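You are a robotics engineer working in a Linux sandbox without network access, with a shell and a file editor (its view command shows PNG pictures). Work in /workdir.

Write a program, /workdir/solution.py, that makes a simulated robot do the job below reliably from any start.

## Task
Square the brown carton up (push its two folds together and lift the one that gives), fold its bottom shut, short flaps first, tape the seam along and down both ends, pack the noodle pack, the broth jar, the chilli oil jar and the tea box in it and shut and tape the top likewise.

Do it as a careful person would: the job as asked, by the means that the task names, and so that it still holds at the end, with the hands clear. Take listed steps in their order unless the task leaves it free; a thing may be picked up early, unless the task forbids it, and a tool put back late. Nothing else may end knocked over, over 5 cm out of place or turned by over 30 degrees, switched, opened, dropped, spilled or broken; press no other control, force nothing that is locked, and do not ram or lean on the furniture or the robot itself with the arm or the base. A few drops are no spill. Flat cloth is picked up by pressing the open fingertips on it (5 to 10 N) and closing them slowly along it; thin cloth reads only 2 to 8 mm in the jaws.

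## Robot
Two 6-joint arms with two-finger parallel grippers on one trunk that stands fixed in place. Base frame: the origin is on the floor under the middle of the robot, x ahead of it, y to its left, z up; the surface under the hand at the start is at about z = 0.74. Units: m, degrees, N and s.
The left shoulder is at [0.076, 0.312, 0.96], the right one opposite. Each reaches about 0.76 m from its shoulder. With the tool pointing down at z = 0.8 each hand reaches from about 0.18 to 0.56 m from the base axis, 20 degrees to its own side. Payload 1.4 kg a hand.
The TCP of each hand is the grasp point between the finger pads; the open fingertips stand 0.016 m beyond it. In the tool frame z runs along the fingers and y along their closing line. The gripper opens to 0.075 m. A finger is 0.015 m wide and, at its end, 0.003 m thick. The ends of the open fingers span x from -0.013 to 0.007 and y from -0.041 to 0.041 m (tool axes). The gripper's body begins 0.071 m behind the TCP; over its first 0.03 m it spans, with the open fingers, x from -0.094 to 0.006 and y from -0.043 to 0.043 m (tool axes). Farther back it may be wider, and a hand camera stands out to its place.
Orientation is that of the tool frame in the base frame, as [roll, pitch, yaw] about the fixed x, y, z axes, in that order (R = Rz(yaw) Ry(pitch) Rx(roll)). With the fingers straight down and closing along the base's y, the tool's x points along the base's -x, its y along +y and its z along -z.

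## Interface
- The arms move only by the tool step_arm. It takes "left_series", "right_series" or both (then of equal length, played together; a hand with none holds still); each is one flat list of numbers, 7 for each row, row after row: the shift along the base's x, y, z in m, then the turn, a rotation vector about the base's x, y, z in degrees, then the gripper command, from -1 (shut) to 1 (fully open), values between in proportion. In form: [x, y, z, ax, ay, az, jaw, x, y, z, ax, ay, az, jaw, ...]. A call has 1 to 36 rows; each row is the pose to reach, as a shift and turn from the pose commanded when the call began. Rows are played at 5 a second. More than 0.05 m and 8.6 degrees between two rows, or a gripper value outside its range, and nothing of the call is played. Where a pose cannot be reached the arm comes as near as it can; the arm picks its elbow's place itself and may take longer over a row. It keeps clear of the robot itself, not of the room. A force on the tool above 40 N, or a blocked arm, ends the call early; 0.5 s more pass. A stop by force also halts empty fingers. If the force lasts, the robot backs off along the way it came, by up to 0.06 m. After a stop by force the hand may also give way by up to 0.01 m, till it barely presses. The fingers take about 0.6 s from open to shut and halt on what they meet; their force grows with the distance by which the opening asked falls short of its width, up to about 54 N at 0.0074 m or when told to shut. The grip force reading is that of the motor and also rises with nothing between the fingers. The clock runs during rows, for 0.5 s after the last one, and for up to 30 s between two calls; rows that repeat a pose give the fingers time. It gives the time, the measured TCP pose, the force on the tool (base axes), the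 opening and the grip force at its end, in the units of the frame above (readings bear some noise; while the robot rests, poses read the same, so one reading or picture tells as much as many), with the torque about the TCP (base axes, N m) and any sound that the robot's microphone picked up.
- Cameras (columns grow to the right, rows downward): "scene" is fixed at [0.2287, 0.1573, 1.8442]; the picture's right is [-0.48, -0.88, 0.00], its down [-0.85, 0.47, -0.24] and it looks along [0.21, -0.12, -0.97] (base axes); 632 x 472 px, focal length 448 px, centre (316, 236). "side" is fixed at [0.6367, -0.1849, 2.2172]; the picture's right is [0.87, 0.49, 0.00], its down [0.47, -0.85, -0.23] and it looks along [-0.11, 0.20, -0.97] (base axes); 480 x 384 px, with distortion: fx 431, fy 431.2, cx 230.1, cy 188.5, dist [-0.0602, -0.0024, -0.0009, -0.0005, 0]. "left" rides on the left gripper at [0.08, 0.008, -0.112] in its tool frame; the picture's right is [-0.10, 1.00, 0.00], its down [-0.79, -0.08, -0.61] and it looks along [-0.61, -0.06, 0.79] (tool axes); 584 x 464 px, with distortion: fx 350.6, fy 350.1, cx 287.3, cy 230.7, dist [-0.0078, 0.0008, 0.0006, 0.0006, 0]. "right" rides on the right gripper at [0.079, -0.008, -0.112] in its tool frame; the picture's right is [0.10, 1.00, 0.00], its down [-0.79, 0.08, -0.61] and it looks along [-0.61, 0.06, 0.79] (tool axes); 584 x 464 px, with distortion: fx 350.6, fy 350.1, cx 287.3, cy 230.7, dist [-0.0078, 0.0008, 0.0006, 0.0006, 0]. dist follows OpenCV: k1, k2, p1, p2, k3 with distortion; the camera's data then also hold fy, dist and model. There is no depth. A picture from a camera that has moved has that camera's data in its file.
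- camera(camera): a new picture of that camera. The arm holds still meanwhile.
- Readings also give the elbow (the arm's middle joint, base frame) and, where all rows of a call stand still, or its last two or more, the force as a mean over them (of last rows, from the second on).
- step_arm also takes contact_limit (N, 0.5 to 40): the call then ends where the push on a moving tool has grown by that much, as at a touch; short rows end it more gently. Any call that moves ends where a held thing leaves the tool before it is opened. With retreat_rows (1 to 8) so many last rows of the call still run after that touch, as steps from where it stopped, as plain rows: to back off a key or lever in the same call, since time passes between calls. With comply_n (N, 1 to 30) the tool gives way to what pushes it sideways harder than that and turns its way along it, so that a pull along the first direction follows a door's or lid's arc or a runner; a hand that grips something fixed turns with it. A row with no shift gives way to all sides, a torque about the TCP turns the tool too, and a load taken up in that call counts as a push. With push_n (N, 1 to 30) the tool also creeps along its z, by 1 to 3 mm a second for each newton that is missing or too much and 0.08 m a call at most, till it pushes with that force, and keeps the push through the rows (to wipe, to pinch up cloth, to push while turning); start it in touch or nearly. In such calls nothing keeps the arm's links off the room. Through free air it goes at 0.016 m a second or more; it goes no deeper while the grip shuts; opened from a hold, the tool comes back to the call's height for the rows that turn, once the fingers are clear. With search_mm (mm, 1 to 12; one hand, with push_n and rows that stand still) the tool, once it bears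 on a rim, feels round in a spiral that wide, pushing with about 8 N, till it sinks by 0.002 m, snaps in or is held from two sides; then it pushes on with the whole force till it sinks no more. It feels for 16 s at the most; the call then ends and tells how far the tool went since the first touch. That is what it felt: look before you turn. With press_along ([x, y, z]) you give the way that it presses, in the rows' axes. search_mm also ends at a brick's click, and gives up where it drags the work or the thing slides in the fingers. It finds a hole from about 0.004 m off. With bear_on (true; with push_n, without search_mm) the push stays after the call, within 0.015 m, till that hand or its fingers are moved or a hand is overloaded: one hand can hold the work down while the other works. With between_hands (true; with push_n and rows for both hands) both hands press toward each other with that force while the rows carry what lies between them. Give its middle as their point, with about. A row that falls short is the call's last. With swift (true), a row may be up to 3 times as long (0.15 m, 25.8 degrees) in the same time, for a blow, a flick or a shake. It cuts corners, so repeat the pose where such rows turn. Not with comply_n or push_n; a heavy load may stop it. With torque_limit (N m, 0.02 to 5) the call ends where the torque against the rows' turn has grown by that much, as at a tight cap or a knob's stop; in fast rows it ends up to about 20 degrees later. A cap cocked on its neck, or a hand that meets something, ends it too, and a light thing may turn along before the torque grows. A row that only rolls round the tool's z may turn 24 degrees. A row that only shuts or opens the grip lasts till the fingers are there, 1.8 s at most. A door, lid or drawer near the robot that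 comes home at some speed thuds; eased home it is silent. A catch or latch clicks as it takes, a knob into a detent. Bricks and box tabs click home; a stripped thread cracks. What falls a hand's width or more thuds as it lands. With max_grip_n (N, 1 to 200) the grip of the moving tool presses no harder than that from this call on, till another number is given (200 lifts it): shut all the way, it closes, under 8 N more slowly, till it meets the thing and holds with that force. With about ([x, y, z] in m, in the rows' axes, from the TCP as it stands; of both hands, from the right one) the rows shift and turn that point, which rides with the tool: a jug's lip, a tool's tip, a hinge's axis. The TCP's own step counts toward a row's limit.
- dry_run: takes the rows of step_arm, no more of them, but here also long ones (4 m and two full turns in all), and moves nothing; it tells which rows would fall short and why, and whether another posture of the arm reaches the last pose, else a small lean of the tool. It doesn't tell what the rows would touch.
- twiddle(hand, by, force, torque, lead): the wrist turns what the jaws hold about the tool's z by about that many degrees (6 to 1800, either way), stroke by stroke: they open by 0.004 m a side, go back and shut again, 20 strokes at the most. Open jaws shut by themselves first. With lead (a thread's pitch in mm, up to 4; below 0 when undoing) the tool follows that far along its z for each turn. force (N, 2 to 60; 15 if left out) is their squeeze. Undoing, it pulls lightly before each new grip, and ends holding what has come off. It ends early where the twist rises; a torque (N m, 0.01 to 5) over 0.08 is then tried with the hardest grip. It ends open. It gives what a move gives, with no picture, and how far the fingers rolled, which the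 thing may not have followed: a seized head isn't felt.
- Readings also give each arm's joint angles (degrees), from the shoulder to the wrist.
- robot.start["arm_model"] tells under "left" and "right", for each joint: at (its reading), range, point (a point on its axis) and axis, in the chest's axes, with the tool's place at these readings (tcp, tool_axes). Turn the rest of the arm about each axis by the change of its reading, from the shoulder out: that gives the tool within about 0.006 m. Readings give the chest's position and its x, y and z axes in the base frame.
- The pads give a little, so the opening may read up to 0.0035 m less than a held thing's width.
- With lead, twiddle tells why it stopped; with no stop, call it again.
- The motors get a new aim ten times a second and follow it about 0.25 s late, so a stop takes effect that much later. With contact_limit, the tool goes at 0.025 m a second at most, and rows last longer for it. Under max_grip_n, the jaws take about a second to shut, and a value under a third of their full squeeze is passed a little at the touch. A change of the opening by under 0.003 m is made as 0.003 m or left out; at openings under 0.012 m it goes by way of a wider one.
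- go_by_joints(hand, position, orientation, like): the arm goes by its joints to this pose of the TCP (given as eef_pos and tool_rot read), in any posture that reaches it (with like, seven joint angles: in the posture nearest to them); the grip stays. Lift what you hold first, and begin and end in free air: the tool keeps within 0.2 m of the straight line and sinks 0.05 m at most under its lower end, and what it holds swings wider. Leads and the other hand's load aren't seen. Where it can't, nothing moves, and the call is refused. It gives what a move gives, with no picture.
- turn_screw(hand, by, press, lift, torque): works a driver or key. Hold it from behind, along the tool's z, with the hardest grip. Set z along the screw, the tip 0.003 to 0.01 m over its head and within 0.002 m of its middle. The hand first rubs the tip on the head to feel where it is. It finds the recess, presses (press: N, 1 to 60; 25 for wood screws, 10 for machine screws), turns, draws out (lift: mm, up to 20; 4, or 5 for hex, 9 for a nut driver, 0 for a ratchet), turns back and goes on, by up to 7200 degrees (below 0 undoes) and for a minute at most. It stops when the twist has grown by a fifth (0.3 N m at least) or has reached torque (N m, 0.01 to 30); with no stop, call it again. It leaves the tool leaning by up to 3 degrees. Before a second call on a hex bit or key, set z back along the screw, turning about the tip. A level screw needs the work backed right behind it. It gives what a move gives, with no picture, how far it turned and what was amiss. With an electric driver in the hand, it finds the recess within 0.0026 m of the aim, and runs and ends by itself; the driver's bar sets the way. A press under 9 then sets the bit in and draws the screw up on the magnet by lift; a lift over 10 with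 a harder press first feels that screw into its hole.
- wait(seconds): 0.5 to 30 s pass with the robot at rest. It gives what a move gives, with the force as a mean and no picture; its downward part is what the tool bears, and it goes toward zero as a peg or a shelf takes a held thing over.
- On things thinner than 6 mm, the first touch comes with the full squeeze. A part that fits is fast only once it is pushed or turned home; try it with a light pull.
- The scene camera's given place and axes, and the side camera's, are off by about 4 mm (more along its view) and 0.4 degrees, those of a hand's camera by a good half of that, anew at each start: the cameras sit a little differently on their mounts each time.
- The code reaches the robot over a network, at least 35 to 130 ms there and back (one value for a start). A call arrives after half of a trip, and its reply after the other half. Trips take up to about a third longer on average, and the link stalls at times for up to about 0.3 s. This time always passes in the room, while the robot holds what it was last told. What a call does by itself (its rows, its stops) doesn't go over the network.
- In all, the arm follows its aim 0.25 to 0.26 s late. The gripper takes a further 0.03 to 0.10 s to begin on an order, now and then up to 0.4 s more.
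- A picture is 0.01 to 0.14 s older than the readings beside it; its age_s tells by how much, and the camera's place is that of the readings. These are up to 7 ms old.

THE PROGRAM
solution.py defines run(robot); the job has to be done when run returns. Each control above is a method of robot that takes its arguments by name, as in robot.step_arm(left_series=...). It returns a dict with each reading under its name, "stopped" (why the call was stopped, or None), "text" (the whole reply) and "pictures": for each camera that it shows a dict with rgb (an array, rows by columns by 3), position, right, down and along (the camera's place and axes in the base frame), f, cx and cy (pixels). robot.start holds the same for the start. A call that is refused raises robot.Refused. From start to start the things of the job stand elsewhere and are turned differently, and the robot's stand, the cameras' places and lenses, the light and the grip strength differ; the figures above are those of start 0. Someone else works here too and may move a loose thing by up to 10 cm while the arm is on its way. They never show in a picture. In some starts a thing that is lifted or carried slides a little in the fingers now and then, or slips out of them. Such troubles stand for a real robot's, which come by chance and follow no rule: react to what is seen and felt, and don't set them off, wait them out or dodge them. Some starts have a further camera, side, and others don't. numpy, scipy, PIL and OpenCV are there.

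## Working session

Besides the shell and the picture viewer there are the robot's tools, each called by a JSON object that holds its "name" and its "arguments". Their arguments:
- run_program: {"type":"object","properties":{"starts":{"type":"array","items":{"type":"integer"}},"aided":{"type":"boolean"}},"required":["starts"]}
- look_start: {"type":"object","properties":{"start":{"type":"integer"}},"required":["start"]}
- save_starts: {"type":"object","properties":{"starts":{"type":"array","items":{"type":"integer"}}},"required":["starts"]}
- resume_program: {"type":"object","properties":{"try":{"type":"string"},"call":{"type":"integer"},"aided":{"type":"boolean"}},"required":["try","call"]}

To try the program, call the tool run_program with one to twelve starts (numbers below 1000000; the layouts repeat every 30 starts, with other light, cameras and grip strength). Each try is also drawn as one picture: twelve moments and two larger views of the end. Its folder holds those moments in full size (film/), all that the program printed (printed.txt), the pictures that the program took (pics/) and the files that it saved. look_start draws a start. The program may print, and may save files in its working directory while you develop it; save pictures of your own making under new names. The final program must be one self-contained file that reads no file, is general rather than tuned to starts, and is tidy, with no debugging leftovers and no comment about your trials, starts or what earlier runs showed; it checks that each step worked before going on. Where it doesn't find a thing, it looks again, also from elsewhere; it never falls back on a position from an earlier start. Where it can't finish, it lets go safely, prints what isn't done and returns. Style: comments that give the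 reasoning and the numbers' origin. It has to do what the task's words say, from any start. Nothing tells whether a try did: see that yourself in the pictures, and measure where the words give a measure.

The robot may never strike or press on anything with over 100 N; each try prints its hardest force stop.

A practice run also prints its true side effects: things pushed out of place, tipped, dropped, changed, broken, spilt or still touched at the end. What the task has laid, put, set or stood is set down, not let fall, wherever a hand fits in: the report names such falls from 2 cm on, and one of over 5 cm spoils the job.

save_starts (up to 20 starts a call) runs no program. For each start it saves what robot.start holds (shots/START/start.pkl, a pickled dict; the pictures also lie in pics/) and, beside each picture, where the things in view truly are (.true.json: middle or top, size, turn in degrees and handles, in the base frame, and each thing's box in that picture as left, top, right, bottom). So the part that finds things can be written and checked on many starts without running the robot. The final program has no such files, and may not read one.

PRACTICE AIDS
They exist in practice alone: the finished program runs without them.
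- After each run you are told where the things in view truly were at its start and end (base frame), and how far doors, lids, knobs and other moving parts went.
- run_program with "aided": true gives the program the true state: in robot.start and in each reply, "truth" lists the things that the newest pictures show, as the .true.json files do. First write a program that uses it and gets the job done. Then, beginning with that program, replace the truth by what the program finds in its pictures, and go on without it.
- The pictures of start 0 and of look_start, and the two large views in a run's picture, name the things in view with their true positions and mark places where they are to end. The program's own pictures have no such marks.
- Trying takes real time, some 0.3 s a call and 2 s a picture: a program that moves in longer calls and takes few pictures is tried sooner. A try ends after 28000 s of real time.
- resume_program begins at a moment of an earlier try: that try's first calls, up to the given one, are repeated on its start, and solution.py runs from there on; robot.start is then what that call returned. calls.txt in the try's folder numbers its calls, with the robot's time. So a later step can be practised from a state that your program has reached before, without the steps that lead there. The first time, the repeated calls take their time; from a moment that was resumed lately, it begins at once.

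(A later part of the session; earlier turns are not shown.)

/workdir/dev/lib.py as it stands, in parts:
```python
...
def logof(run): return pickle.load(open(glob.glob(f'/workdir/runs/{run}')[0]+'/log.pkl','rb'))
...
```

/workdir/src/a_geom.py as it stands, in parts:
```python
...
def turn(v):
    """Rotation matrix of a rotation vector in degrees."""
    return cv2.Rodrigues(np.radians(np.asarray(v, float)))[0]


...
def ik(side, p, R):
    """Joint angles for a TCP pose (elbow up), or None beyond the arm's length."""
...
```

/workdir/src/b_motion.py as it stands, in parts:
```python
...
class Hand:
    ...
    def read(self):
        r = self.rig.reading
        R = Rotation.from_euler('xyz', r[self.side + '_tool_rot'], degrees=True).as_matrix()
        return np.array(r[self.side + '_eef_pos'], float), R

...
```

```bash
cd /workdir && dev/lg 088_start133 522 720 right chi | grep -v "step [0-3] " | cut -c1-150 | head -130; cat runs/088_start133/notes.txt | tail -30
```

```text
522 step 4 [ 404 -437  819] tilt 12 [-21  29 106  34  88  -9] F [ 0  0 -4] w43 
523 scene chi [ 401 -434    0] true [ 405 -433  796] 86 t1
524 side chi [ 401 -434    0] true [ 405 -433  796] 86 t1
525 step 18 [ 439 -312  904] tilt 12 [-2 24 92 52 91  6] F [0 1 0] w14 stopped in row 5 (right hand): the held 
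527 step 15 [317 -22 985] tilt 13 [46 20 79 70 97 43] F [2 2 0] w0 
529 step 13 [ 297 -390 1033] tilt 10 [-21  -2  94  79  90  -1] F [ 6 -1  3] w75 
530 scene chi [ 401 -434    0] true [ 486 -323  762] 137 t90
531 side chi [ 401 -434    0] true [ 486 -323  762] 137 t90
532 right chi [ 401 -434    0] true [ 486 -323  762] 137 t90
533 step 9 [ 330 -330 1040] tilt 23 [-22  -6 100  72  72  33] F [ 4 -1  4] w75 
534 right chi [ 401 -434    0] true [ 486 -323  762] 137 t90
535 scene chi [ 401 -434    0] true [ 486 -323  762] 137 t90
536 side chi [ 475 -325   41] true [ 486 -323  762] 137 t90
537 scene chi [ 475 -325   41] true [ 486 -323  762] 137 t90
538 step 10 [ 300 -390 1028] tilt 9 [-20  -2  94  78  90   0] F [-5  1 -5] w75 
539 step 12 [ 491 -313  822] tilt 14 [  5  64  47  80  99 -33] F [-11  -2   0] w75 
541 right chi [ 475 -325   41] true [ 486 -323  762] 137 t90
542 step 5 [ 480 -325  763] tilt 15 [  4  64  60  67 100 -39] F [ 5  2 -1] w75 
546 step 7 [ 489 -324  773] tilt 13 [  4  64  59  67 100 -39] F [2 1 0] w43 
547 step 4 [ 487 -324  802] tilt 13 [  4  61  57  71 100 -39] F [ 1  0 -4] w43 
548 step 22 [ 442 -302  812] tilt 10 [-11  32 107  39  80  87] F [ 8 -1 -3] w43 
549 step 6 [ 441 -311  804] tilt 15 [-14  28 116  30  76 109] F [ 6 -1 -3] w43 
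550 step 5 [ 435 -310  772] tilt 15 [-14  33 118  24  76 109] F [1 0 5] w43 
551 step 7 [ 431 -309  771] tilt 15 [-14  32 120  22  76 109] F [ 5 -1 -3] w74 
552 step 5 [ 436 -320  833] tilt 15 [-16  24 115  36  76 107] F [ 0  0 -2] w74 
553 scene chi [ 440 -300 -120] true [ 436 -302  762] -30 t90
554 side chi [ 440 -300 -120] true [ 436 -302  762] -30 t90
555 step 17 [ 299 -391 1033] tilt 10 [-21  -2  94  78  90  -1] F [ 0  1 -4] w74 
556 step 16 [ 414 -345  800] tilt 52 [-24  28 122  21  39 -78] F [2 0 1] w74 
558 right chi [ 440 -300 -120] true [ 436 -302  762] -30 t90
559 scene chi [ 429 -311 -118] true [ 436 -302  762] -30 t90
560 side chi [ 429 -311 -118] true [ 436 -302  762] -30 t90
561 step 15 [ 297 -388 1031] tilt 10 [-20  -3  95  78  90   0] F [ 0 -1 -3] w74 
562 step 20 [ 405 -357  800] tilt 51 [-26  29 120  28  39 -85] F [1 1 2] w74 
564 right chi [ 429 -311 -118] true [ 436 -302  762] -30 t90
565 step 5 [ 422 -320  770] tilt 52 [-20  33 124  11  39 -74] F [-1 -1  3] w74 
567 step 7 [ 428 -324  771] tilt 52 [-20  33 123  10  39 -73] F [-3  0  3] w43 
568 step 4 [ 426 -323  798] tilt 51 [-20  28 122  16  40 -73] F [-1  0 -4] w43 
569 step 25 [ 325 -311  803] tilt 36 [-24  41 108  57  65  42] F [-5  4  1] w43 
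571 step 5 [ 322 -308  785] tilt 38 [-24  45 108  55  64  42] F [-1  1  6] w43 
572 step 7 [ 318 -305  788] tilt 38 [-24  44 110  55  64  42] F [ 4 -2 -4] w74 
573 step 4 [ 334 -338  824] tilt 36 [-28  42 101  65  66  38] F [ 0  0 -3] w74 
574 scene chi [ 320 -300  110] true [ 318 -294  769] 151 t0
575 side chi [ 320 -300  110] true [ 318 -294  769] 151 t0
576 step 24 [ 291 -249  893] tilt 47 [-10  -9 139  43  44 -68] F [ 5 -3  1] w56 
577 step 11 [ 287 -159  816] tilt 50 [ 13  -1 158  -8  49 -46] F [ 0 -3  4] w56 
581 step 10 [ 308 -133  817] tilt 50 [ 18   5 154 -13  51 -40] F [-5 -4  3] w57 
582 step 6 [ 299 -115  823] tilt 51 [ 25   1 159 -24  60 -27] F [ 4 -2 -3] w56 
583 step 4 [ 298 -115  823] tilt 52 [ 26   1 160 -25  61 -27] F [ 3 -2  0] w56 
584 step 4 [ 296 -114  822] tilt 52 [ 26   1 160 -25  61 -26] F [ 4 -1 -4] w56 
585 step 4 [ 296 -114  822] tilt 52 [ 26   1 160 -25  61 -26] F [ 3 -1 -4] w56 
586 step 6 [ 272 -139  840] tilt 51 [ 22 -13 164 -13  58 -30] F [ 4  4 -1] w56 
587 right chi [ 320 -300  110] true [ 318 -294  769] 151 t0
588 side chi [ 320 -300  110] true [ 318 -294  769] 151 t0
589 step 27 [ 301 -390 1028] tilt 10 [-20  -2  94  78  90   0] F [-5  2 -4] w56 
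590 step 19 [ 320 -311  840] tilt 11 [  0   5 132  40  79 -78] F [ 0 -1  3] w75 
592 right chi [ 320 -300  110] true [ 318 -294  769] 151 t0
593 step 5 [ 314 -300  791] tilt 11 [  2  12 138  27  79 -75] F [ 0 -3  3] w75 
596 step 7 [ 318 -297  793] tilt 11 [  3  12 137  27  80 -74] F [-4  0  0] w44 
597 step 4 [ 321 -297  827] tilt 12 [  3   6 134  35  80 -74] F [0 0 0] w21 stopped in row 4 (right hand): the held 
598 side chi [ 315 -297  110] true [ 323 -297  769] 151 t0
599 scene chi [ 315 -297  110] true [ 323 -297  769] 151 t0
600 step 16 [322  -7 983] tilt 12 [46 24 73 73 98 53] F [-6 -6 -4] w0 
602 step 13 [ 299 -388 1031] tilt 10 [-20  -2  94  78  90   0] F [ 5 -1  4] w75 
603 scene chi [ 315 -297  110] true [ 323 -297  769] 151 t0
604 side chi [ 315 -297  110] true [ 323 -297  769] 151 t0
605 right chi [ 315 -297  110] true [ 323 -297  769] 151 t0
606 step 13 [ 485 -299  958] tilt 36 [  4   8 107  29  87 -52] F [ 0 -1  3] w75 
607 right chi [ 315 -297  110] true [ 323 -297  769] 151 t0
608 scene chi [ 315 -297  110] true [ 323 -297  769] 151 t0
609 side chi [ 321 -296    0] true [ 323 -297  769] 151 t0
610 scene chi [ 321 -296    0] true [ 323 -297  769] 151 t0
611 step 24 [ 422 -148  813] tilt 49 [  9  40  97  51  42 -99] F [-7  1  1] w54 
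615 step 10 [ 406 -132  809] tilt 48 [ 12  36 103  43  42 -94] F [ 9 -7 -3] w54 
616 step 6 [ 409 -129  810] tilt 47 [  13   41   95   55   44 -103] F [-7 -5  1] w54 
617 step 4 [ 409 -128  811] tilt 47 [  13   41   94   55   44 -103] F [-3 -6  1] w54 
618 step 4 [ 409 -127  811] tilt 47 [  13   41   94   55   44 -104] F [-5 -6  1] w54 
619 step 4 [ 409 -125  811] tilt 47 [  13   41   94   55   44 -104] F [-4 -6  2] w54 
620 step 6 [ 435 -153  826] tilt 48 [   8   44   85   65   44 -109] F [-10   0   1] w54 
621 right chi [ 321 -296    0] true [ 323 -297  769] 151 t0
622 side chi [ 321 -296    0] true [ 323 -297  769] 151 t0
623 step 22 [ 300 -390 1031] tilt 10 [-20  -2  94  78  90  -1] F [4 0 2] w54 
624 side chi [ 321 -296    0] true [ 323 -297  769] 151 t0
625 scene chi [ 321 -296    0] true [ 323 -297  769] 151 t0
627 step 19 [ 321 -307  840] tilt 11 [  1   6 131  40  79 -77] F [ 0 -1  3] w75 
628 right chi [ 321 -296    0] true [ 323 -297  769] 151 t0
629 step 5 [ 318 -299  791] tilt 11 [  2  13 136  27  79 -75] F [ 0 -1  2] w75 
631 step 7 [ 325 -300  794] tilt 11 [  2  13 136  27  80 -75] F [2 0 0] w43 
632 step 4 [ 321 -301  822] tilt 11 [  2   8 134  35  80 -74] F [ 0  1 -5] w43 
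633 side chi [ 319 -299    0] true [ 322 -297  797] 151 t1
634 scene chi [ 319 -299    0] true [ 322 -297  797] 151 t1
635 step 15 [319 -22 984] tilt 12 [45 22 77 72 97 48] F [-6 -6 -5] w43 
637 side chi [ 319 -299    0] true [325 -29 956] 70 t1
638 scene chi [ 319 -299    0] true [325 -29 956] 70 t1
641 step 4 [324 -27 951] tilt 12 [44 22 84 65 97 46] F [6 6 0] w43 
643 step 4 [324 -26 928] tilt 12 [45 22 89 59 97 47] F [0 0 1] w43 
644 step 4 [322 -25 898] tilt 12 [45 23 94 53 98 47] F [-1 -1  2] w43 
645 step 4 [322 -24 870] tilt 12 [45 25 98 47 98 47] F [1 0 0] w43 
646 step 4 [320 -25 842] tilt 12 [ 45  27 102  41  98  47] F [ 1 -1  1] w43 
647 step 4 [321 -24 814] tilt 12 [ 45  30 105  36  98  47] F [1 0 2] w43 
648 step 4 [319 -27 801] tilt 12 [ 45  32 106  34  98  47] F [ 0 -1  0] w43 
649 step 7 [316 -29 796] tilt 11 [ 45  31 107  33  97  47] F [ 4  4 -1] w53 
650 step 13 [326 -27 964] tilt 12 [44 21 82 67 97 46] F [ 0  1 -3] w53 
651 step 12 [ 296 -390 1031] tilt 10 [-21  -3  95  78  90  -1] F [ 5 -2  2] w53 
652 scene chi [320 -31   0] true [322 -36 773] 71 t0
653 side chi [320 -31   0] true [322 -36 773] 71 t0
654 scene chi [320 -31   0] true [322 -36 773] 71 t0
657 go_b 0 [ 295 -390 1031] tilt 10 [-21  -3  95  78  90  -1] F [ 4 -1  2] w53 
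662 left chi [320 -31   0] true [322 -36 773] 71 t0
673 side chi [320 -31   0] true [322 -36 773] 71 t0
674 scene chi [320 -31   0] true [322 -36 773] 71 t0
675 step 14 [ 294 -390 1030] tilt 10 [-21  -3  95  78  90  -1] F [1 0 1] w53 
678 left chi [320 -31   0] true [322 -36 773] 71 t0
683 side chi [320 -31   0] true [322 -36 773] 71 t0
684 scene chi [320 -31   0] true [322 -36 773] 71 t0
687 side chi [320 -31   0] true [322 -36 773] 71 t0
688 scene chi [320 -31   0] true [322 -36 773] 71 t0
702 scene chi [320 -31   0] true [322 -36 773] 71 t0
703 scene chi [320 -31   0] true [322 -36 773] 71 t0
705 step 4 [ 293 -389 1030] tilt 10 [-21  -3  95  78  90  -1] F [0 1 0] w75 
(634) upright [357, -10, -91, 90, 90, 90, 90, 90, 0, 0, 0, 0] shear 87 in [0.361, -0.012, 0.748] -90.0 bb=90 fb=90 sup 0.53 n158 d[0.9 1.1 0.3 0. ]
moved [-0.782 -0.551  0.   ] (638) upright [357, -10, -90, 90, 90, 90, 90, 90, 0, 0, 0, 0] shear 87 in [0.361, -0.012, 0.748] -90.0 bb=90 fb=90 rb=90
chilli oil jar [-1.  1. -2.] 0.0433  87 in [0.361, -0.012, 0.748] -90.0 bb=90 fb=90 rb=90 e[ 6. -1. -1.] tilt 1
chilli oil jar [ 0. -1. -4.] 0.0433  87 in [0.361, -0.012, 0.748] -90.0 bb=90 fb=90 rb=90 e[ 6. -1. -2.] tilt 1
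chilli oil jar [ 0. -1.  1.] 0.0433  87 in [0.361, -0.012, 0.748] -90.0 bb=90 fb=90 rb=90 e[ 6. -1. -1.] tilt 0
chilli oil jar [-1. -0. -1.] 0.0433  87 in [0.361, -0.012, 0.748] -90.0 bb=90 fb=90 rb=90 e[ 7. -1.  0.] tilt 1
chilli oil jar [-1.  1. -1.] 0.0433  87 in [0.361, -0.012, 0.748] -90.0 bb=90 fb=90 rb=90 e[ 8. -2. -1.] tilt 1
chilli oil jar [-2. -1. -0.] 0.0433  87 in [0.361, -0.012, 0.748] -90.0 bb=90 fb=90 lb=90 rb=90 e[ 7. -2.  0.] tilt 1
chilli oil jar [-1. -0. -0.] 0.0433  87 in [0.361, -0.012, 0.748] -90.0 bb=90 fb=90 lb=90 rb=90 e[ 7. -3. -1.] tilt 1
released [-6. -5. -9.] 0.0533  87 in [0.361, -0.012, 0.748] -90.0 bb=90 fb=90 lb=90 rb=90
sight scene 0.8
in slot chilli oil jar 0.15
== chi call 652 t=1194 cpu=23
(654) upright [358, -11, -91, 90, 90, 90, 90, 90, 0, 0, 0, 0] shear 87 in [0.361, -0.012, 0.748] -90.0 lb=90 sup 0.58 n184 d[0.9 1.2 0.3 0. ]
(674) upright [358, -11, -91, 90, 90, 90, 90, 90, 0, 0, 0, 0] shear 87 in [0.361, -0.012, 0.748] -90.0 bb=90 fb=90 lb=90 sup 0.58 n187 d[0.9 1.2 0.3 0. ]
(684) upright [358, -10, -91, 90, 90, 90, 90, 90, 0, 0, 0, 0] shear 87 in [0.361, -0.012, 0.748] -90.0 bb=90 fb=90 lb=90 sup 0.60 n194 d[0.9 1.1 0.3 0. ]
moved [-0.542  2.289  0.   ] (688) upright [357, -8, -91, 90, 90, 90, 90, 90, 0, 0, 0, 0] shear 87 in [0.361, -0.012, 0.748] -90.0 bb=90 fb=90 lb=90
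tea box [-0.  1. -4.] 0.047  87 in [0.361, -0.012, 0.748] -90.0 bb=90 fb=90 lb=90 e[1. 0. 4.] tilt 1
tea box [-2.  0.  1.] 0.047  87 in [0.361, -0.012, 0.748] -90.0 bb=90 fb=90 lb=90 e[2. 0. 4.] tilt 0
tea box [-2. -1. -0.] 0.047  87 in [0.361, -0.012, 0.748] -90.0 bb=90 fb=90 lb=90 e[3. 1. 5.] tilt 0
tea box [-2.  0. -1.] 0.047  87 in [0.361, -0.012, 0.748] -90.0 bb=90 fb=90 lb=90 e[3. 0. 5.] tilt 0
tea box [-2. -0. -1.] 0.047  87 in [0.361, -0.012, 0.748] -90.0 bb=90 fb=90 lb=90 e[ 4. -1.  5.] tilt 0
tea box [-3.  1. -1.] 0.047  87 in [0.361, -0.012, 0.748] -90.0 bb=90 fb=90 lb=90 e[ 4. -0.  5.] tilt 0
tea box [-1. -1. -0.] 0.047  87 in [0.361, -0.012, 0.748] -90.0 bb=90 fb=90 lb=90 e[ 4. -1.  5.] tilt 0
released [-5.  5. -6.] 0.057  87 in [0.361, -0.012, 0.748] -90.0 bb=90 fb=90 lb=90
sight scene 1.0
in slot tea box 0.0
== tea call 702 t=1272 cpu=26
[0.361, -0.012, 0.748] -90.0 | noo 17,34,19 tilt 3 yaw 4 | bro -83,0,32 tilt 0 | chi -24,-39,25 tilt 0 | tea 48,-37,29 tilt 0 yaw -1
== packed call 703 t=1272 cpu=26
```

```bash
cd /workdir && dev/lg 088_start133 654 690 left tea | cut -c1-170; cat src/h_carton.py; cat /tmp/t6.txt
```

```text
654 scene tea [638 360  71] true [639 349 770] 161 t0
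655 step 3 [ 322  388 1012] tilt 8 [-19   4  92  76  88  -1] F [-2 -1 -1] w56 
656 step 23 [635 352 860] tilt 28 [  6  77  18  74 116 -90] F [-7  0  4] w75 
657 go_b 0 [622 356 838] tilt 29 [  6  78  21  74 118 -90] F [-20   2  -1] w75 
658 step 6 [623 326 798] tilt 28 [   9   72   42   60  117 -102] F [14 -3 -2] w75 
659 step 3 [628 325 817] tilt 28 [   9   71   40   61  117 -102] F [ 1  1 -4] w75 
660 step 3 [631 324 831] tilt 29 [   9   69   40   61  117 -102] F [ 9 -1 -2] w75 
661 step 3 [626 325 818] tilt 28 [   9   70   42   60  117 -102] F [-10   3   1] w75 
662 left tea [638 360  71] true [640 348 770] 161 t0
663 step 5 [635 341 780] tilt 29 [   7   75   40   56  117 -104] F [ 5 -2  1] w75 
664 step 3 [637 340 784] tilt 29 [   7   75   40   56  117 -104] F [-11   0   1] w75 
665 step 7 [637 340 787] tilt 29 [   7   75   39   57  117 -104] F [-12   2   3] w47 
666 step 4 [638 340 816] tilt 29 [   7   72   37   60  117 -104] F [13 -3 -2] w47 
667 step 22 [376 319 821] tilt 16 [-13  34 101  52  76  20] F [ 7  1 -2] w47 
668 step 10 [318 312 813] tilt 30 [-28  26 127  40  62  57] F [ 4  2 -3] w47 
669 step 3 [322 312 815] tilt 30 [-28  26 127  39  62  58] F [ 0  2 -4] w47 
670 step 5 [317 308 786] tilt 31 [-28  31 128  34  62  58] F [0 1 5] w47 
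671 step 7 [316 306 785] tilt 31 [-28  31 129  32  61  59] F [ 3  3 -4] w75 
672 step 4 [322 340 837] tilt 30 [-32  25 121  48  63  53] F [ 1 -1 -3] w75 
673 side tea [320 300  90] true [321 290 770] 0 t0
674 scene tea [320 300  90] true [321 290 770] 0 t0
675 step 14 [ 301  390 1031] tilt 10 [-20  -2  94  78  90   0] F [ 0  2 -3] w75 
676 step 11 [313 297 838] tilt 15 [ -1   1 137  27  87  -1] F [0 1 2] w75 
677 step 3 [316 297 840] tilt 16 [ -1   1 137  27  88  -1] F [-5  1  1] w75 
678 left tea [320 300  90] true [321 290 770] 0 t0
679 step 5 [319 286 786] tilt 15 [  2  11 141  12  88   0] F [-1  2  3] w75 
680 step 3 [323 286 789] tilt 16 [  2  11 140  13  88   0] F [ 2  0 -4] w75 
681 step 7 [323 286 790] tilt 16 [  2  11 140  13  88   0] F [-1  0  0] w47 
682 step 4 [322 285 820] tilt 16 [  2   5 138  21  88   0] F [-1  0 -4] w47 
683 side tea [317 290  89] true [319 287 800] -1 t0
684 scene tea [317 290  89] true [319 287 800] -1 t0
685 step 14 [326  17 982] tilt 14 [45 21 79 68 96 42] F [-5  7 -4] w47 
686 step 3 [326  17 983] tilt 14 [45 21 78 68 96 43] F [ 0  1 -3] w47 
687 side tea [317 290  89] true [329  30 961] -1 t1
688 scene tea [317 290  89] true [329  30 961] -1 t1
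689 step 2 [325  21 980] tilt 14 [45 21 79 68 96 43] F [ 4 -7  2] w47 
690 step 3 [326  20 985] tilt 15 [45 20 79 68 96 43] F [ 2 -2 -2] w47 
# ---------------------------------------------------------------- setting the carton up

# Where the arms have the most slack: to square the carton, to fold and pack it, and to tape it.
FLAT_AT, FOLD_AT, TAPE_AT = vec(0.42, 0, TABLE), vec(0.35, 0, TABLE), vec(0.48, -0.04, TABLE)
TAPE_YAW = 150                      # the seam then points just inside the left shoulder


def leaning(out, angle, camera=None):
    """Tool axes with the fingers pointing down and the hand leaning toward a level direction."""
    return tool(-cosd(angle) * Z - sind(angle) * out, out if camera is None else camera)


def from_above(hand, p):
    """Tool axes as nearly upright as the reach to a point on the table allows."""
    back = level(mount(hand.side) - p)
    return leaning(unit(back), np.interp(norm(back), (0.4, 0.6), (5, 27)), -X)


def back_off(scene, shifts):
    """Hands that press on something ease off where they are, then move by given shifts."""
    scene.rig.go({h: [To(h.at, push=0 * Z, time=0.6), To(h.at + shift, speed=0.1)] for h, shift in shifts.items()})


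def watch(scene, **free):
    """See where the carton is; its walls' angle and its flaps' may be left open by some degrees."""
    spread = scene.carton.spread.copy()
    spread[SHEAR], spread[BOTTOM:TOP], spread[TOP:] = (free.get(k, 0) for k in ('shear', 'bottom', 'top'))
    hands = [h for h in scene.hands if not h.held]
    try:
        return scene.locate(scene.carton, spread, hands)
    except Lost:
        scene.rest(*hands)
        scene.find([scene.carton], [scene.shoot(c) for c in scene.fixed], hands)
        return scene.locate(scene.carton, spread, hands)


def drag(scene):
    """Slide the flat carton under two fingertips to the middle, its bottom flaps toward the robot."""
    carton, (left, right) = scene.carton, scene.hands
    spots = block(np.linspace(-0.15, 0.15, 11), np.linspace(-0.09, 0.09, 7), (0,))
    for _ in range(10):
        watch(scene)
        shift, twist = level(FLAT_AT - carton.centre), wrap(-90 - carton.yaw)
        if norm(shift) < 0.028 and abs(twist) < 8:
            return
        # Only the middle has been cleared for swinging it round.
        twist = np.clip(twist, *vec(-1, 1) * (65 if norm(shift) < 0.04 else 10))
        tracks = np.array([level(carton.centre + k * shift, TABLE + 0.008) + spots @ Rz(carton.yaw + k * twist).T
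                           for k in np.linspace(0, 1, 5)])
        # The tips grip card only when steep, so they go where they stay near their shoulders,
        # over the table, and far enough apart for the hands.
        far = [np.linalg.norm(tracks[..., :2] - mount(h.side)[:2], axis=2).max(0).clip(0.45)
               + (0.28 - tracks[..., 0].min(0)).clip(0) * 9 for h in scene.hands]
        apart = (tracks[:, :, None, 1] - tracks[:, None, :, 1]).min(0)
        cost = np.maximum(far[0][:, None], far[1]) + 5 * (0.17 - apart).clip(0) - 0.2 * apart
        ways = {h: tracks[:, k] for h, k in zip(scene.hands, np.unravel_index(cost.argmin(), cost.shape))}
        left.point = right.point = TIP
        scene.reach({h: (w[0] + 0.035 * Z, from_above(h, w[0])) for h, w in ways.items()}, jaw=-1)
        scene.rig.go({h: [To(w[0], speed=0.06), To(push=-7 * Z)] for h, w in ways.items()}, rest=0)
        # Pressed with 7 N, it takes 2.5 N to slide.
        time = max(0.3, *(norm(w[1] - w[0]) / 0.07 for w in ways.values()))
        scene.rig.go({h: [To(b, from_above(h, b), push=-7 * Z + 2.5 * (b - a) / (norm(b - a) + 0.001), time=time)
                          for a, b in zip(w, w[1:])] for h, w in ways.items()})
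        scene.rig.insist()
        back_off(scene, {h: 0.07 * Z + 0.04 * h.sign * Y for h in scene.hands})
        carton.put(carton.centre + shift, carton.yaw + twist)
    raise Stuck('the flat carton cannot be brought to the middle')


def open_out(scene, height):
    """Push the flat carton's folds together and lift the right one; False if it did not give.

    The right tip meets its fold at a height over the table, on the upper of the two layers.
    The creases spring back by about 47 degrees, so the walls go on to 135.
    """
    carton, rig, (left, right) = scene.carton, scene.rig, scene.hands
    u, v = Rz(carton.yaw)[:, :2].T
    middle, out = level(carton.centre), {left: -u, right: u}
    folds = {h: middle + (LONG + SHORT) / 2 * out[h] for h in out}
    left.point = right.point = TIP
    scene.reach({h: (level(folds[h] + 0.025 * out[h], TABLE + 0.035),
                     tool(-sind(50) * out[h] + 0.1 * v - cosd(50) * Z, -v)) for h in out}, jaw=-1)
    rig.go({h: [To(level(h.aim, TABLE - 0.002), push=-2 * Z, speed=0.04)] for h in out}, rest=0.4)
    if max(abs(h.at[2] - TABLE) for h in out) > 0.018:
        back_off(scene, {h: 0.06 * Z for h in out})
        return False                # a tip has come down on something
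    z, lift = {left: left.at[2] + 0.002, right: right.at[2] + height}, dict.fromkeys(out, 0)
    rig.go({h: [To(level(folds[h] + 0.012 * out[h], z[h]), push=0 * Z)] for h in out})
    rig.settle(left, right, within=0.001)
    # Only a light touch leaves the tips free to be brought to their heights.
    for force in (2, 2, 2, 4, 9):
        rig.go({h: [To(level(folds[h], z[h]), push=lift[h] * Z - force * out[h], time=0.8)] for h in out}, rest=0.4)
        folds = {h: h.at for h in out}
        lift = {h: lift[h] + np.clip(250 * (z[h] - h.at[2]), -1, 1) for h in out}
        note('tips', force, *[f'{1000*(h.at[2]-z[h]):.1f}' for h in out])
    corner, hinge = left.at, right.at - SHORT * u

    def arc(angle):
        return hinge + (SHORT - 0.005) * (cosd(angle) * u + sind(angle) * Z) + 0.005 * cosd(min(angle, 90)) * u
    # Nearly flat, the push has next to no lever, so it starts hard and eases as the walls rise.
    steps = ((0, 21), (3, 21), (7, 20), (14, 17), (22, 12), (30, 9))
    done = rig.go({left: [To(corner, push=force * u + (lift[left] - angle / 15) * Z, time=1.2) for angle, force in steps],
                   right: [To(arc(angle), push=lift[right] * Z - force * u, time=1.2) for angle, force in steps]}, rest=0.4)
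    # The fold goes round the lower hinge. Were the carton lifted flat, it would be 10 mm farther out.
    radius = norm(cross(right.at - hinge - (left.at - corner) @ u * u, v))
    note('radius', 1000*radius, 1000*(right.at-hinge), 1000*(left.at-corner), cstate())
    if not done or not -0.012 < radius - SHORT < 0.005:
        rig.go({left: [To(left.at, push=0 * Z, time=1.5)], right: [To(right.at, push=-u, time=1), To(arc(5) + 0.01 * u, push=0 * Z, speed=0.06)]})
        back_off(scene, {h: 0.06 * Z + 0.04 * out[h] for h in out})
        return False
    rig.go({left: [To(push=4 * u - 2 * Z, time=1.2), To(push=2 * u - 2 * Z)],
            right: [To(arc(42), push=-4 * u, time=1.2)]
            + [To(arc(a), push=-2 * (sind(a) * u - cosd(a) * Z), speed=0.07) for a in range(55, 136, 10)]})
    rig.wait(12)                    # the creases creep for about 10 s
    right.go(*[To(arc(a), push=0 * Z, speed=0.05) for a in range(125, 64, -10)])
    back_off(scene, {h: 0.06 * out[h] + 0.04 * Z for h in out})
    carton.state[SHEAR] = 88
    carton.put(hinge - LONG / 2 * u, carton.yaw)
    return True


def square_up(scene):
    carton = scene.carton
    for height in (0.007, 0.008, 0.006, 0.009, 0.007, 0.005):
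        drag(scene)
        if open_out(scene, height):
            watch(scene, shear=15)
            if carton.state[SHEAR] > 70:
                return
            break
        scene.rest()
        scene.review()
        clear_away(scene)
    raise Stuck('the carton does not open out')


def stand_up(scene):
    """Pinch the upper bottom flap and swing the tube onto its top end."""
    carton, (left, right) = scene.carton, scene.hands

    def pinch(frame, pitch):
        # The fingers slant in from the right, which keeps the wrist clear of its ends.
        return frame @ tool(cosd(35) * (Ry(-pitch) @ -Z) + sind(35) * Y, -Y)
    frame = Rz(carton.yaw + 90)
    top = carton.centre + frame @ vec(0, -SHORT / 2 * cosd(carton.state[SHEAR]), HALF[0])
    p, R = top + frame @ vec(-HINGE[0] - 0.05, -0.02, 0.015), pinch(frame, 65)
    right.point = TCP
    scene.travel({left: resting(left), right: right.joints(p - 0.06 * R[:, 2], R)}, jaw=1)
    right.go(To(p, speed=0.06))
    scene.rig.settle(right)
    right.go(To(jaw=-1, time=1), rest=0.6, max_grip_n=20)
    end = FOLD_AT + vec(HALF[0], -0.02, 0.208)
    # It rolls over its far edge, and goes sideways only once it hangs: a drag would shear it.
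    aside = p[1] + 0.005 - end[1]
    right.go(*[To(end + vec(x, y, z), pinch(np.eye(3), pitch), speed=0.08, spin=25) for pitch, x, y, z in (
        (45, -0.035, aside, 0.012), (20, -0.015, aside, 0.04), (0, 0, aside, 0.03), (-3, 0, 0, 0.02))],
        To(end - 0.003 * Z, push=-2 * Z, speed=0.03), rest=0.4)
    right.go(To(right.at, push=0 * Z), To(jaw=opening(0.04), time=0.8), To(right.at - 0.06 * right.R[:, 2], speed=0.08))
    carton.posture = 'bottom up'
    carton.put(FOLD_AT, -90)
    watch(scene, shear=15, bottom=4)


# ---------------------------------------------------------------- the standing carton


def seam(carton):
    """The level directions along the seam, to the left, and across it, away from the robot."""
    along = Rz(wrap(carton.yaw - 90, 180) + 90) @ X
    return along, cross(along, Z)


def cage(scene, place, yaw, diagonal=None):
    """Take two opposite corners between the open fingers and slide the carton to a place.

    Yaw is the seam's heading there. The left hand takes the far corner if the diagonal is 1 and
    the near one if it is -1; by default, that which keeps the hands most nearly side by side.
    """
    carton, rig = scene.carton, scene.rig
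    start, first = level(carton.centre), heading(seam(carton)[0])
    diagonal = diagonal or (1 if first + yaw > 180 else -1)
    # The tips go 20 mm under the walls' top, and the hands lean enough to clear standing flaps.
    z, width = carton.centre[2] + HINGE[1] - 0.02, 0.055

    def hold(hand, k, gap=0.0, skew=0.0):
        now = first + k * (yaw - first)
        frame = Rz(now) @ np.diag([hand.sign, -hand.sign * diagonal, 1])
        # The wrists have slack only when they lean to their own sides, however the corner faces.
        slant = np.clip(diagonal * (now - 90 - 8 * hand.sign), 21, 65)
        corner = frame @ vec(HALF[1] + skew, HALF[0], 0)
        p = corner + frame @ vec(gap - width / 2 * sind(slant), gap - width / 2 * cosd(slant), 0)
        return (level(start + k * (place - start) + p, z), leaning(frame @ Rz(slant) @ X, 49),
                -2.5 * unit(corner))
    # Where the walls are not yet square, the corners stand out along the seam.
    skew = SHORT / 2 * abs(cosd(carton.state[SHEAR]))
    for hand in scene.hands:
        hand.point = TIP - 0.013 * X        # the fingertips' upper edge, which leads
    scene.reach({h: hold(h, 0, 0.02, skew)[:2] for h in scene.hands}, jaw=opening(width))
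    rig.go({h: [To(hold(h, 0, 0, skew)[0], speed=0.05), To(*hold(h, 0), time=1)] for h in scene.hands}, rest=0.4)
    time = max(0.2, norm(level(place - start)) / 0.07 / 4, abs(yaw - first) / 20 / 4)
    rig.go({h: [To(*hold(h, k), time=time) for k in (0.25, 0.5, 0.75, 1)] for h in scene.hands}, rest=0.4)
    rig.insist()
    back_off(scene, {h: hold(h, 1, 0.025)[0] - hold(h, 1)[0] + 0.015 * Z for h in scene.hands})
    carton.put(place, carton.yaw + yaw - first)


def bring(scene, place, yaw):
    """Slide the standing carton until it is seen at a place, with its seam at a heading."""
    carton = scene.carton
    for tolerance in (1, 1, 1.3, 1.6):
        watch(scene)
        twist = yaw - heading(seam(carton)[0])
        if norm(level(carton.centre - place)) < 0.02 * tolerance and abs(twist) < 4.5 * tolerance:
            return
        cage(scene, place, yaw + np.clip(twist / 2, -2, 2))        # it trails the hands by 0 to 4 degrees
    raise Stuck('the carton cannot be brought into place')


def quarter_turn(scene):
    """Clasp the carton by its end walls, lift it, roll the wrists and set it on its next face.

    The tips have friction only within 15 degrees of square to the wall. So flat, the hands clear
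    the table for a quarter of a turn.
    """
    carton, rig = scene.carton, scene.rig
    along, across = seam(carton)
    lying = carton.posture == 'lying'
    # Near its centre of weight, and just high enough for the hands' bodies.
    offset = 0.014 * across + 0.016 * Z if lying else -0.02 * Z
    start = carton.centre + offset
    end = level(FOLD_AT, TABLE + (HINGE[0] if lying else HALF[0])) + turn(-90 * along) @ offset

    def clasp(hand, share, z, roll, gap=0.0):
        out = hand.sign * unit(along + share * (Y - along))
        return (level(start + share * (end - start), z) + (HALF[1] + 0.002 + gap) * out,
                leaning(out, np.interp(z, (start[2], 0.86), (78, 81)), Ry(roll) @ -X), -7.5 * out)
    scene.left.point = scene.right.point = TIP
    scene.reach({h: clasp(h, 0, start[2], 90, 0.03)[:2] for h in scene.hands}, jaw=-1)
    rig.go({h: [To(clasp(h, 0, start[2], 90)[0], speed=0.04), To(*clasp(h, 0, start[2], 90))] for h in scene.hands}, rest=0.4)
    # Its corners sweep 0.12 m round the tips.
    way = ((0.1, 0.875, 88), (0.5, 0.885, 45), (1, 0.86, 0), (1, end[2] - 0.003, -3))
    rig.go({h: [To(*clasp(h, *stop), speed=0.05, spin=30) for stop in way] for h in scene.hands}, rest=0.4)
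    back_off(scene, {h: 0.04 * h.sign * Y + 0.01 * Z for h in scene.hands})
    carton.posture = 'upright' if lying else 'lying'
    carton.put(FOLD_AT, -90)


def is_open(scene):
    """Whether a fingertip goes into the carton from above; it looks much alike on each of its faces."""
    hand, corners = scene.left, np.vstack(scene.carton.parts())
    hand.point, middle = TIP, level(corners.max(0) + corners.min(0), 2 * TABLE) / 2
    scene.reach({hand: (middle + 0.19 * Z, from_above(hand, middle))}, jaw=-1)
    # The lying carton is the lowest. Aimed 22 mm under its upper wall, the tip presses on it with 9 N.
    hand.go(To(middle + (2 * HALF[0] - 0.022) * Z, speed=0.04), rest=0.4)
    short = hand.at[2] - hand.aim[2]
    note('poke', 1000*short, cstate())
    back_off(scene, {hand: 0.07 * Z})
    return short < 0.011


def taped_share(scene):
    """How much of the middle line of the carton's upper face is taped, of 12 places along it.

    Tape is more orange than the card on both sides of it or, in its gloss, paler.
    """
    carton, (along, across) = scene.carton, seam(scene.carton)
    middle = level(carton.centre, np.vstack(carton.parts())[:, 2].max() + 0.001)
    face = scene.sight(middle + np.linspace(-0.095, 0.095, 12)[:, None, None] * along
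                       + vec(-0.052, -0.008, 0.008, 0.052)[:, None] * across, 0.9)[0]
    contrast = face[:, 1:3, None] - face[:, None, ::3]
    contrast[..., 2] = contrast[..., 2].clip(0)
    return np.mean(np.linalg.norm(contrast, axis=3).min(2).max(1) > 0.055)


def turn_over(scene):
    """Turn the taped carton onto its bottom."""
    carton = scene.carton
    scene.review()
    clear_away(scene)
    bring(scene, FOLD_AT, 90)
    for _ in range(6):
        quarter_turn(scene)
        # If it has slipped, it is on another face than expected.
        for posture in sorted(POSTURE, key=lambda name: name != carton.posture):
            carton.posture = posture
            with contextlib.suppress(Lost):
                scene.locate(carton, free=scene.hands)
                break
        if is_open(scene):
            carton.posture = 'upright'
            return
        carton.posture = 'bottom up' if taped_share(scene) > 0.5 else 'lying'
        note('face', carton.posture)
        if carton.posture == 'lying':
            watch(scene)
        else:
            bring(scene, FOLD_AT, 90)
    raise Stuck('the carton cannot be turned over')
 0 sides [-0.59  0.55] gun [ 588. -437.   -8.] |no t15 300,440 |ch t45 300,-460 /br t15 320,-280 /te t45 320,280 3s
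 1 sides [-0.55  0.55] gun [ 438. -260.   15.] |ta t10 460,-440,-10 |te t0 300,440 |ch t15 600,-380 |br t45 600,-300 /no t50 300,280 /br t15 320,-280 /ch t15 320,-280 8s
 2 sides [-0.55  0.55] gun [ 719. -357.   -8.] |no t22 300,440 |br t0 300,-440 |te t0 400,440 |ch t15 380,-440 5s
 3 sides [-0.55  0.55] gun [ 648. -358.   -0.] |br t0 300,-440 |no t30 300,440 /ch t52 320,-280 /te t30 320,280 4s
 4 sides [-0.55  0.55] gun [ 526. -368.  -14.] |ta t10 460,-440,-10 |br t15 600,-360 |ch t30 600,-280 /br t15 320,-280 /ch t15 320,-280 /te t30 320,280 8s
 5 sides [-0.55  0.55] gun [ 659. -331.  345.] |ta t25 460,-440,-10 |no t30 300,440 |br t30 600,-360 |ch t45 600,-280 /br t15 320,-280 /ch t15 320,-280 /te t30 320,280 9s
 6 sides [-0.68  0.55] gun [ 522. -525.   21.] |br t0 300,-460 |no t15 300,440 |ch t0 380,-460 |te t0 400,440 5s
 7 sides [-0.64  0.55] gun [ 611. -494.  353.] |te t0 300,440 |br t0 300,-460 |no t15 420,460 /ch t30 320,-280 5s
 8 sides [-0.62  0.55] gun [ 676. -471.   20.] |ch t0 300,-460 |no t30 300,440 |te t45 400,440 /br t45 320,-280 4s
 9 sides [-0.55  0.55] gun [ 658. -347.    1.] |ta t25 460,-440,-10 |no t15 300,440 |br t15 600,-360 |te t0 400,440 |ch t30 600,-280 /br t15 320,-280 /ch t15 320,-280 10s
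10 sides [-0.55  0.55] gun [ 436. -304.  -19.] |ta t10 460,-440,-10 |ch t15 600,-380 |no t30 300,440 |br t30 600,-300 /br t15 320,-280 /ch t15 320,-280 /te t38 320,280 8s
11 sides [-0.58  0.55] gun [ 517. -434.   19.] |ch t0 300,-460 |no t30 300,440 |te t15 400,440 |br t45 380,-420 3s
12 sides [-0.58  0.55] gun [ 435. -458.    5.] |no t30 300,440 |br t45 280,-420 /ch t45 320,-280 /te t38 320,280 2s
13 sides [-0.55  0.55] gun [ 597. -405.    7.] |no t15 300,440 |br t0 300,-440 |ch t45 380,-440 /te t30 320,280 3s
14 sides [-0.55  0.55] gun [ 725. -352.  341.] |br t0 300,-440 |no t15 300,440 |ch t45 380,-440 /te t30 320,280 4s
15 sides [-0.55  0.55] gun [ 499. -405.   17.] |ta t10 460,-440,-10 |no t15 300,440 |ch t15 600,-380 /br t52 320,-280 /ch t15 320,-280 /te t30 320,280 6s
16 sides [-0.55  0.55] gun [ 579. -395.   12.] |no t15 300,440 |br t0 300,-440 |ch t15 380,-460 /ch t15 320,-280 /te t30 320,280 8s
17 sides [-0.64  0.55] gun [ 575. -472.   30.] |br t0 300,-460 |no t30 300,440 |te t15 400,440 /ch t15 320,-280 5s
18 sides [-0.55  0.55] gun [ 554. -376.  353.] |ta t10 460,-440,-10 |no t15 300,440 |ch t15 600,-380 |br t45 600,-300 /br t15 320,-280 /ch t15 320,-280 11s
19 sides [-0.6   0.55] gun [ 703. -442.  349.] |no t15 300,440 |br t0 300,-460 |te t15 400,440 /ch t15 320,-280 6s
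no tape gun
20 sides [-0.58  0.55] gun [ 600. -450.    0.] |no t15 300,440 |ch t0 300,-460 |br t30 380,-460 /te t15 320,280 5s
21 sides [-0.65  0.55] gun [ 593. -511.   17.] |te t0 300,440 |ch t30 300,-460 |no t30 480,440 /br t30 320,-280 5s
22 sides [-0.55  0.55] gun [ 502. -317.  -10.] |ta t10 460,-440,-10 |no t15 300,440 |te t0 400,440 |br t15 600,-360 |ch t15 600,-280 /br t15 320,-280 /ch t15 320,-280 9s
23 sides [-0.55  0.55] gun [ 545. -396.    1.] |ta t10 460,-440,-10 |ch t15 600,-380 |no t30 300,440 |br t15 600,-300 /br t15 320,-280 /ch t15 320,-280 /te t30 320,280 10s
24 sides [-0.66  0.55] gun [ 453. -518.   18.] |br t0 300,-460 |no t30 300,440 |ch t0 380,-440 |te t30 400,440 5s
25 sides [-0.55  0.55] gun [ 600. -363.   29.] |te t0 300,440 |br t15 300,-440 |ch t45 380,-440 /no t22 320,280 3s
26 sides [-0.55  0.55] gun [ 573. -375.    5.] |ta t10 460,-440,-10 |no t15 300,440 |te t0 400,440 |ch t45 600,-380 /ch t15 320,-280 4s
27 sides [-0.55  0.55] gun [ 736. -388.  350.] |br t0 300,-440 |te t0 300,440 |no t15 420,440 /ch t52 320,-280 4s
28 sides [-0.55  0.58] gun [ 529. -328.   28.] |ta t10 460,-440,-10 |br t45 600,-360 /no t15 320,280 /br t15 320,-280 /ch t55 320,-280 /te t30 320,280 4s
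29 sides [-0.55  0.61] gun [ 472. -356.   17.] |ta t10 460,-440,-10 |br t15 600,-360 |ch t45 600,-280 /br t15 320,-280 /ch t15 320,-280 /te t15 320,280 8s
```

```bash
cd /workdir && sed -n 1,196p src/a_geom.py | grep -n "LIMITS\|RANGE\|BENT\|def slack" ; sed -n '/^def slack/,/^$/p' src/a_geom.py; cat > dev/t25.py <<'EOF'
exec(open('/workdir/dev/lib.py').read())
run,n,side=sys.argv[1],int(sys.argv[2]),sys.argv[3]
L=logof(run); i=[j for j,x in enumerate(L) if x[0]==n][0]
k,name,a,e=L[i]; prev=[x[3] for x in L[:i] if side+'_eef_pos' in x[3]][-1]
p0=np.array(prev[side+'_eef_pos']); R0=Rotation.from_euler('xyz',prev[side+'_tool_rot'],degrees=True).as_matrix()
for j,r in enumerate(np.reshape(a[side+'_series'],(-1,7))):
    p,R=p0+r[:3],turn(r[3:6])@R0; q=ik(side,p,R); print(j+1,np.round(1000*p),None if q is None else np.round(q))
print(e['stopped'], e.get('text','')[:300])
EOF
python3 dev/t25.py 088_start133 656 left
```

```text
102:RANGE = vec([-148, 173], [-88, 118], [2, 175], [-88, 88], [2, 178], [-118, 118])
104:LIMITS = (np.maximum(RANGE[:, 0] + 2, vec(-180, -180, 24, -180, -180, -180)), RANGE[:, 1] - 2)
105:BENT = 38                           # with a straighter elbow, its friction may read as 40 N
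163:def slack(q):
167:    return float(min((q - RANGE[:, 0]).min(), (RANGE[:, 1] - q).min(), q[2] - 22))
def slack(q):
    """Degrees that joint angles keep from the joints' ends and from the stretched elbow."""
    if q is None:
        return -90.0
    return float(min((q - RANGE[:, 0]).min(), (RANGE[:, 1] - q).min(), q[2] - 22))

1 [ 322.  388. 1012.] [-19.   4.  92.  76.  89.  -1.]
2 [ 333.  390. 1011.] [-18.   5.  91.  75.  89.  -4.]
3 [ 351.  397. 1007.] [-17.   9.  88.  74.  91. -10.]
4 [ 369.  403. 1001.] [-15.  14.  84.  74.  92. -15.]
5 [388. 408. 995.] [-14.  18.  80.  74.  94. -21.]
6 [408. 411. 988.] [-12.  22.  76.  74.  96. -26.]
7 [428. 414. 981.] [-11.  26.  72.  74.  97. -32.]
8 [448. 415. 972.] [ -9.  31.  68.  74.  99. -37.]
9 [468. 415. 963.] [ -8.  35.  64.  74. 101. -42.]
10 [488. 413. 953.] [ -6.  39.  60.  74. 102. -48.]
11 [508. 410. 942.] [ -4.  44.  56.  74. 104. -53.]
12 [528. 406. 930.] [ -3.  48.  51.  74. 106. -59.]
13 [547. 400. 918.] [ -1.  53.  46.  74. 108. -64.]
14 [565. 392. 904.] [  0.  58.  41.  74. 109. -69.]
15 [583. 384. 890.] [  2.  63.  35.  75. 111. -75.]
16 [599. 374. 876.] [  3.  69.  27.  77. 113. -80.]
17 [615. 362. 860.] None
18 [629. 350. 844.] None
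19 [641. 337. 828.] None
20 [653. 322. 810.] None
21 [656. 318. 805.] None
22 [656. 318. 805.] None
23 [656. 318. 805.] None
None clock: 1200.5
left_eef_pos: [0.6347, 0.3525, 0.8599]
left_tool_rot: [167.5, -25.7, 89.5]
left_contact_force: [-6.9, -0.3, 3.8]
left_ft_torque: [-0.15, -0.32, 0.03]
left_width: 0.0751
left_grasp_force: 0.0
left_joint angles: [6.1, 76.7, 0.0, 18.2, 73.8, 116.3, -90.0]
left_elbow: [0.3349, 0.2709, 1.02
```

```bash
cd /workdir && dev/lg 088_start133 505 656 left tea | grep step | awk '{k=$4$5$6$7; if(k!=p) print; p=k}' | cut -c1-150
```

```text
507 step 3 [ 314  390 1022] tilt 9 [-20   2  92  77  89  -2] F [ 0 -1 -3] w59 
508 step 0 [ 314  391 1022] tilt 9 [-20   2  92  77  89  -2] F [ 1 -1 -2] w59 
515 step 0 [ 315  391 1023] tilt 9 [-20   2  92  77  90  -2] F [ 2 -1 -2] w59 
522 step 0 [ 315  391 1024] tilt 9 [-20   2  92  77  90  -2] F [ 1  0 -2] w59 
525 step 0 [ 315  391 1023] tilt 9 [-20   2  92  77  89  -2] F [0 0 0] w59 stopped in row 5 (right hand): the held 
539 step 0 [ 315  391 1024] tilt 9 [-20   2  92  77  89  -2] F [ 0 -1  0] w59 
576 step 24 [433 131 801] tilt 49 [  11   41   97   46   41 -101] F [-1  1  3] w56 
577 step 11 [432 130 800] tilt 49 [  11   41   97   46   41 -102] F [-3  1  2] w56 
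578 step 3 [427 127 799] tilt 51 [  11   41   98   44   39 -102] F [4 0 0] w56 
579 step 3 [430 127 804] tilt 51 [  10   40   99   43   39 -100] F [ 7  0 -3] w56 
580 step 3 [419 129 805] tilt 51 [  10   40   99   47   39 -100] F [ 3  0 -3] w56 
581 step 10 [399 104 805] tilt 52 [ 14  37 104  40  38 -94] F [ 7  3 -2] w56 
582 step 6 [425 107 804] tilt 50 [  14   45   90   54   40 -107] F [-8  0  2] w56 
583 step 4 [422 107 804] tilt 50 [  14   45   90   55   40 -108] F [-5  0  3] w56 
584 step 4 [417 108 804] tilt 51 [  14   45   90   56   40 -108] F [ 2 -1  3] w56 
585 step 4 [415 109 804] tilt 51 [  14   45   90   56   40 -108] F [1 0 4] w57 
586 step 6 [461 134 809] tilt 49 [  10   49   80   62   42 -112] F [-9  0  2] w56 
589 step 27 [ 317  387 1014] tilt 8 [-19   3  93  76  89  -1] F [5 1 1] w56 
594 step 0 [ 316  387 1014] tilt 8 [-19   3  93  76  89  -1] F [6 2 3] w56 
596 step 0 [ 316  388 1014] tilt 8 [-19   3  93  76  89  -1] F [5 1 2] w56 
597 step 0 [ 316  387 1014] tilt 8 [-19   3  93  76  89  -1] F [0 0 0] w56 stopped in row 4 (right hand): the held 
611 step 24 [319 138 804] tilt 51 [ 16  10 152 -14  48 -51] F [1 3 3] w56 
612 step 3 [309 140 799] tilt 51 [ 16  10 154 -16  48 -49] F [ 3  0 -2] w56 
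613 step 3 [311 139 804] tilt 51 [ 16   9 154 -16  48 -49] F [ 4 -1 -3] w56 
614 step 3 [306 140 802] tilt 51 [ 16   9 154 -15  48 -49] F [ 4  0 -3] w56 
615 step 10 [332 117 802] tilt 50 [ 19  14 147 -15  50 -45] F [-7  6  2] w56 
616 step 6 [308 108 805] tilt 51 [ 24  10 156 -26  56 -33] F [ 4  5 -4] w56 
617 step 4 [307 107 804] tilt 51 [ 24  10 156 -26  56 -33] F [ 2  4 -3] w56 
618 step 4 [300 107 802] tilt 51 [ 24  10 156 -25  55 -33] F [2 4 0] w56 
619 step 4 [296 106 802] tilt 51 [ 24  10 156 -25  54 -33] F [2 5 0] w56 
620 step 6 [289 127 801] tilt 52 [ 22   6 162 -29  55 -37] F [ 2 -3 -4] w56 
623 step 22 [ 321  386 1011] tilt 8 [-19   4  93  76  88  -2] F [-3 -3 -4] w56 
627 step 0 [ 321  386 1012] tilt 8 [-19   4  93  76  88  -1] F [-4 -1 -3] w56 
629 step 0 [ 321  386 1011] tilt 8 [-19   4  93  76  88  -1] F [-4 -2 -3] w56 
630 step 0 [ 322  386 1011] tilt 8 [-19   4  93  76  88  -1] F [-4 -2 -3] w56 
631 step 0 [ 322  387 1012] tilt 8 [-19   4  93  76  88  -1] F [-3 -3 -3] w56 
651 step 0 [ 322  387 1013] tilt 8 [-19   4  92  76  88  -1] F [-3 -1 -1] w56 
655 step 3 [ 322  388 1012] tilt 8 [-19   4  92  76  88  -1] F [-2 -1 -1] w56 
656 step 23 [635 352 860] tilt 28 [  6  77  18  74 116 -90] F [-7  0  4] w75 
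```

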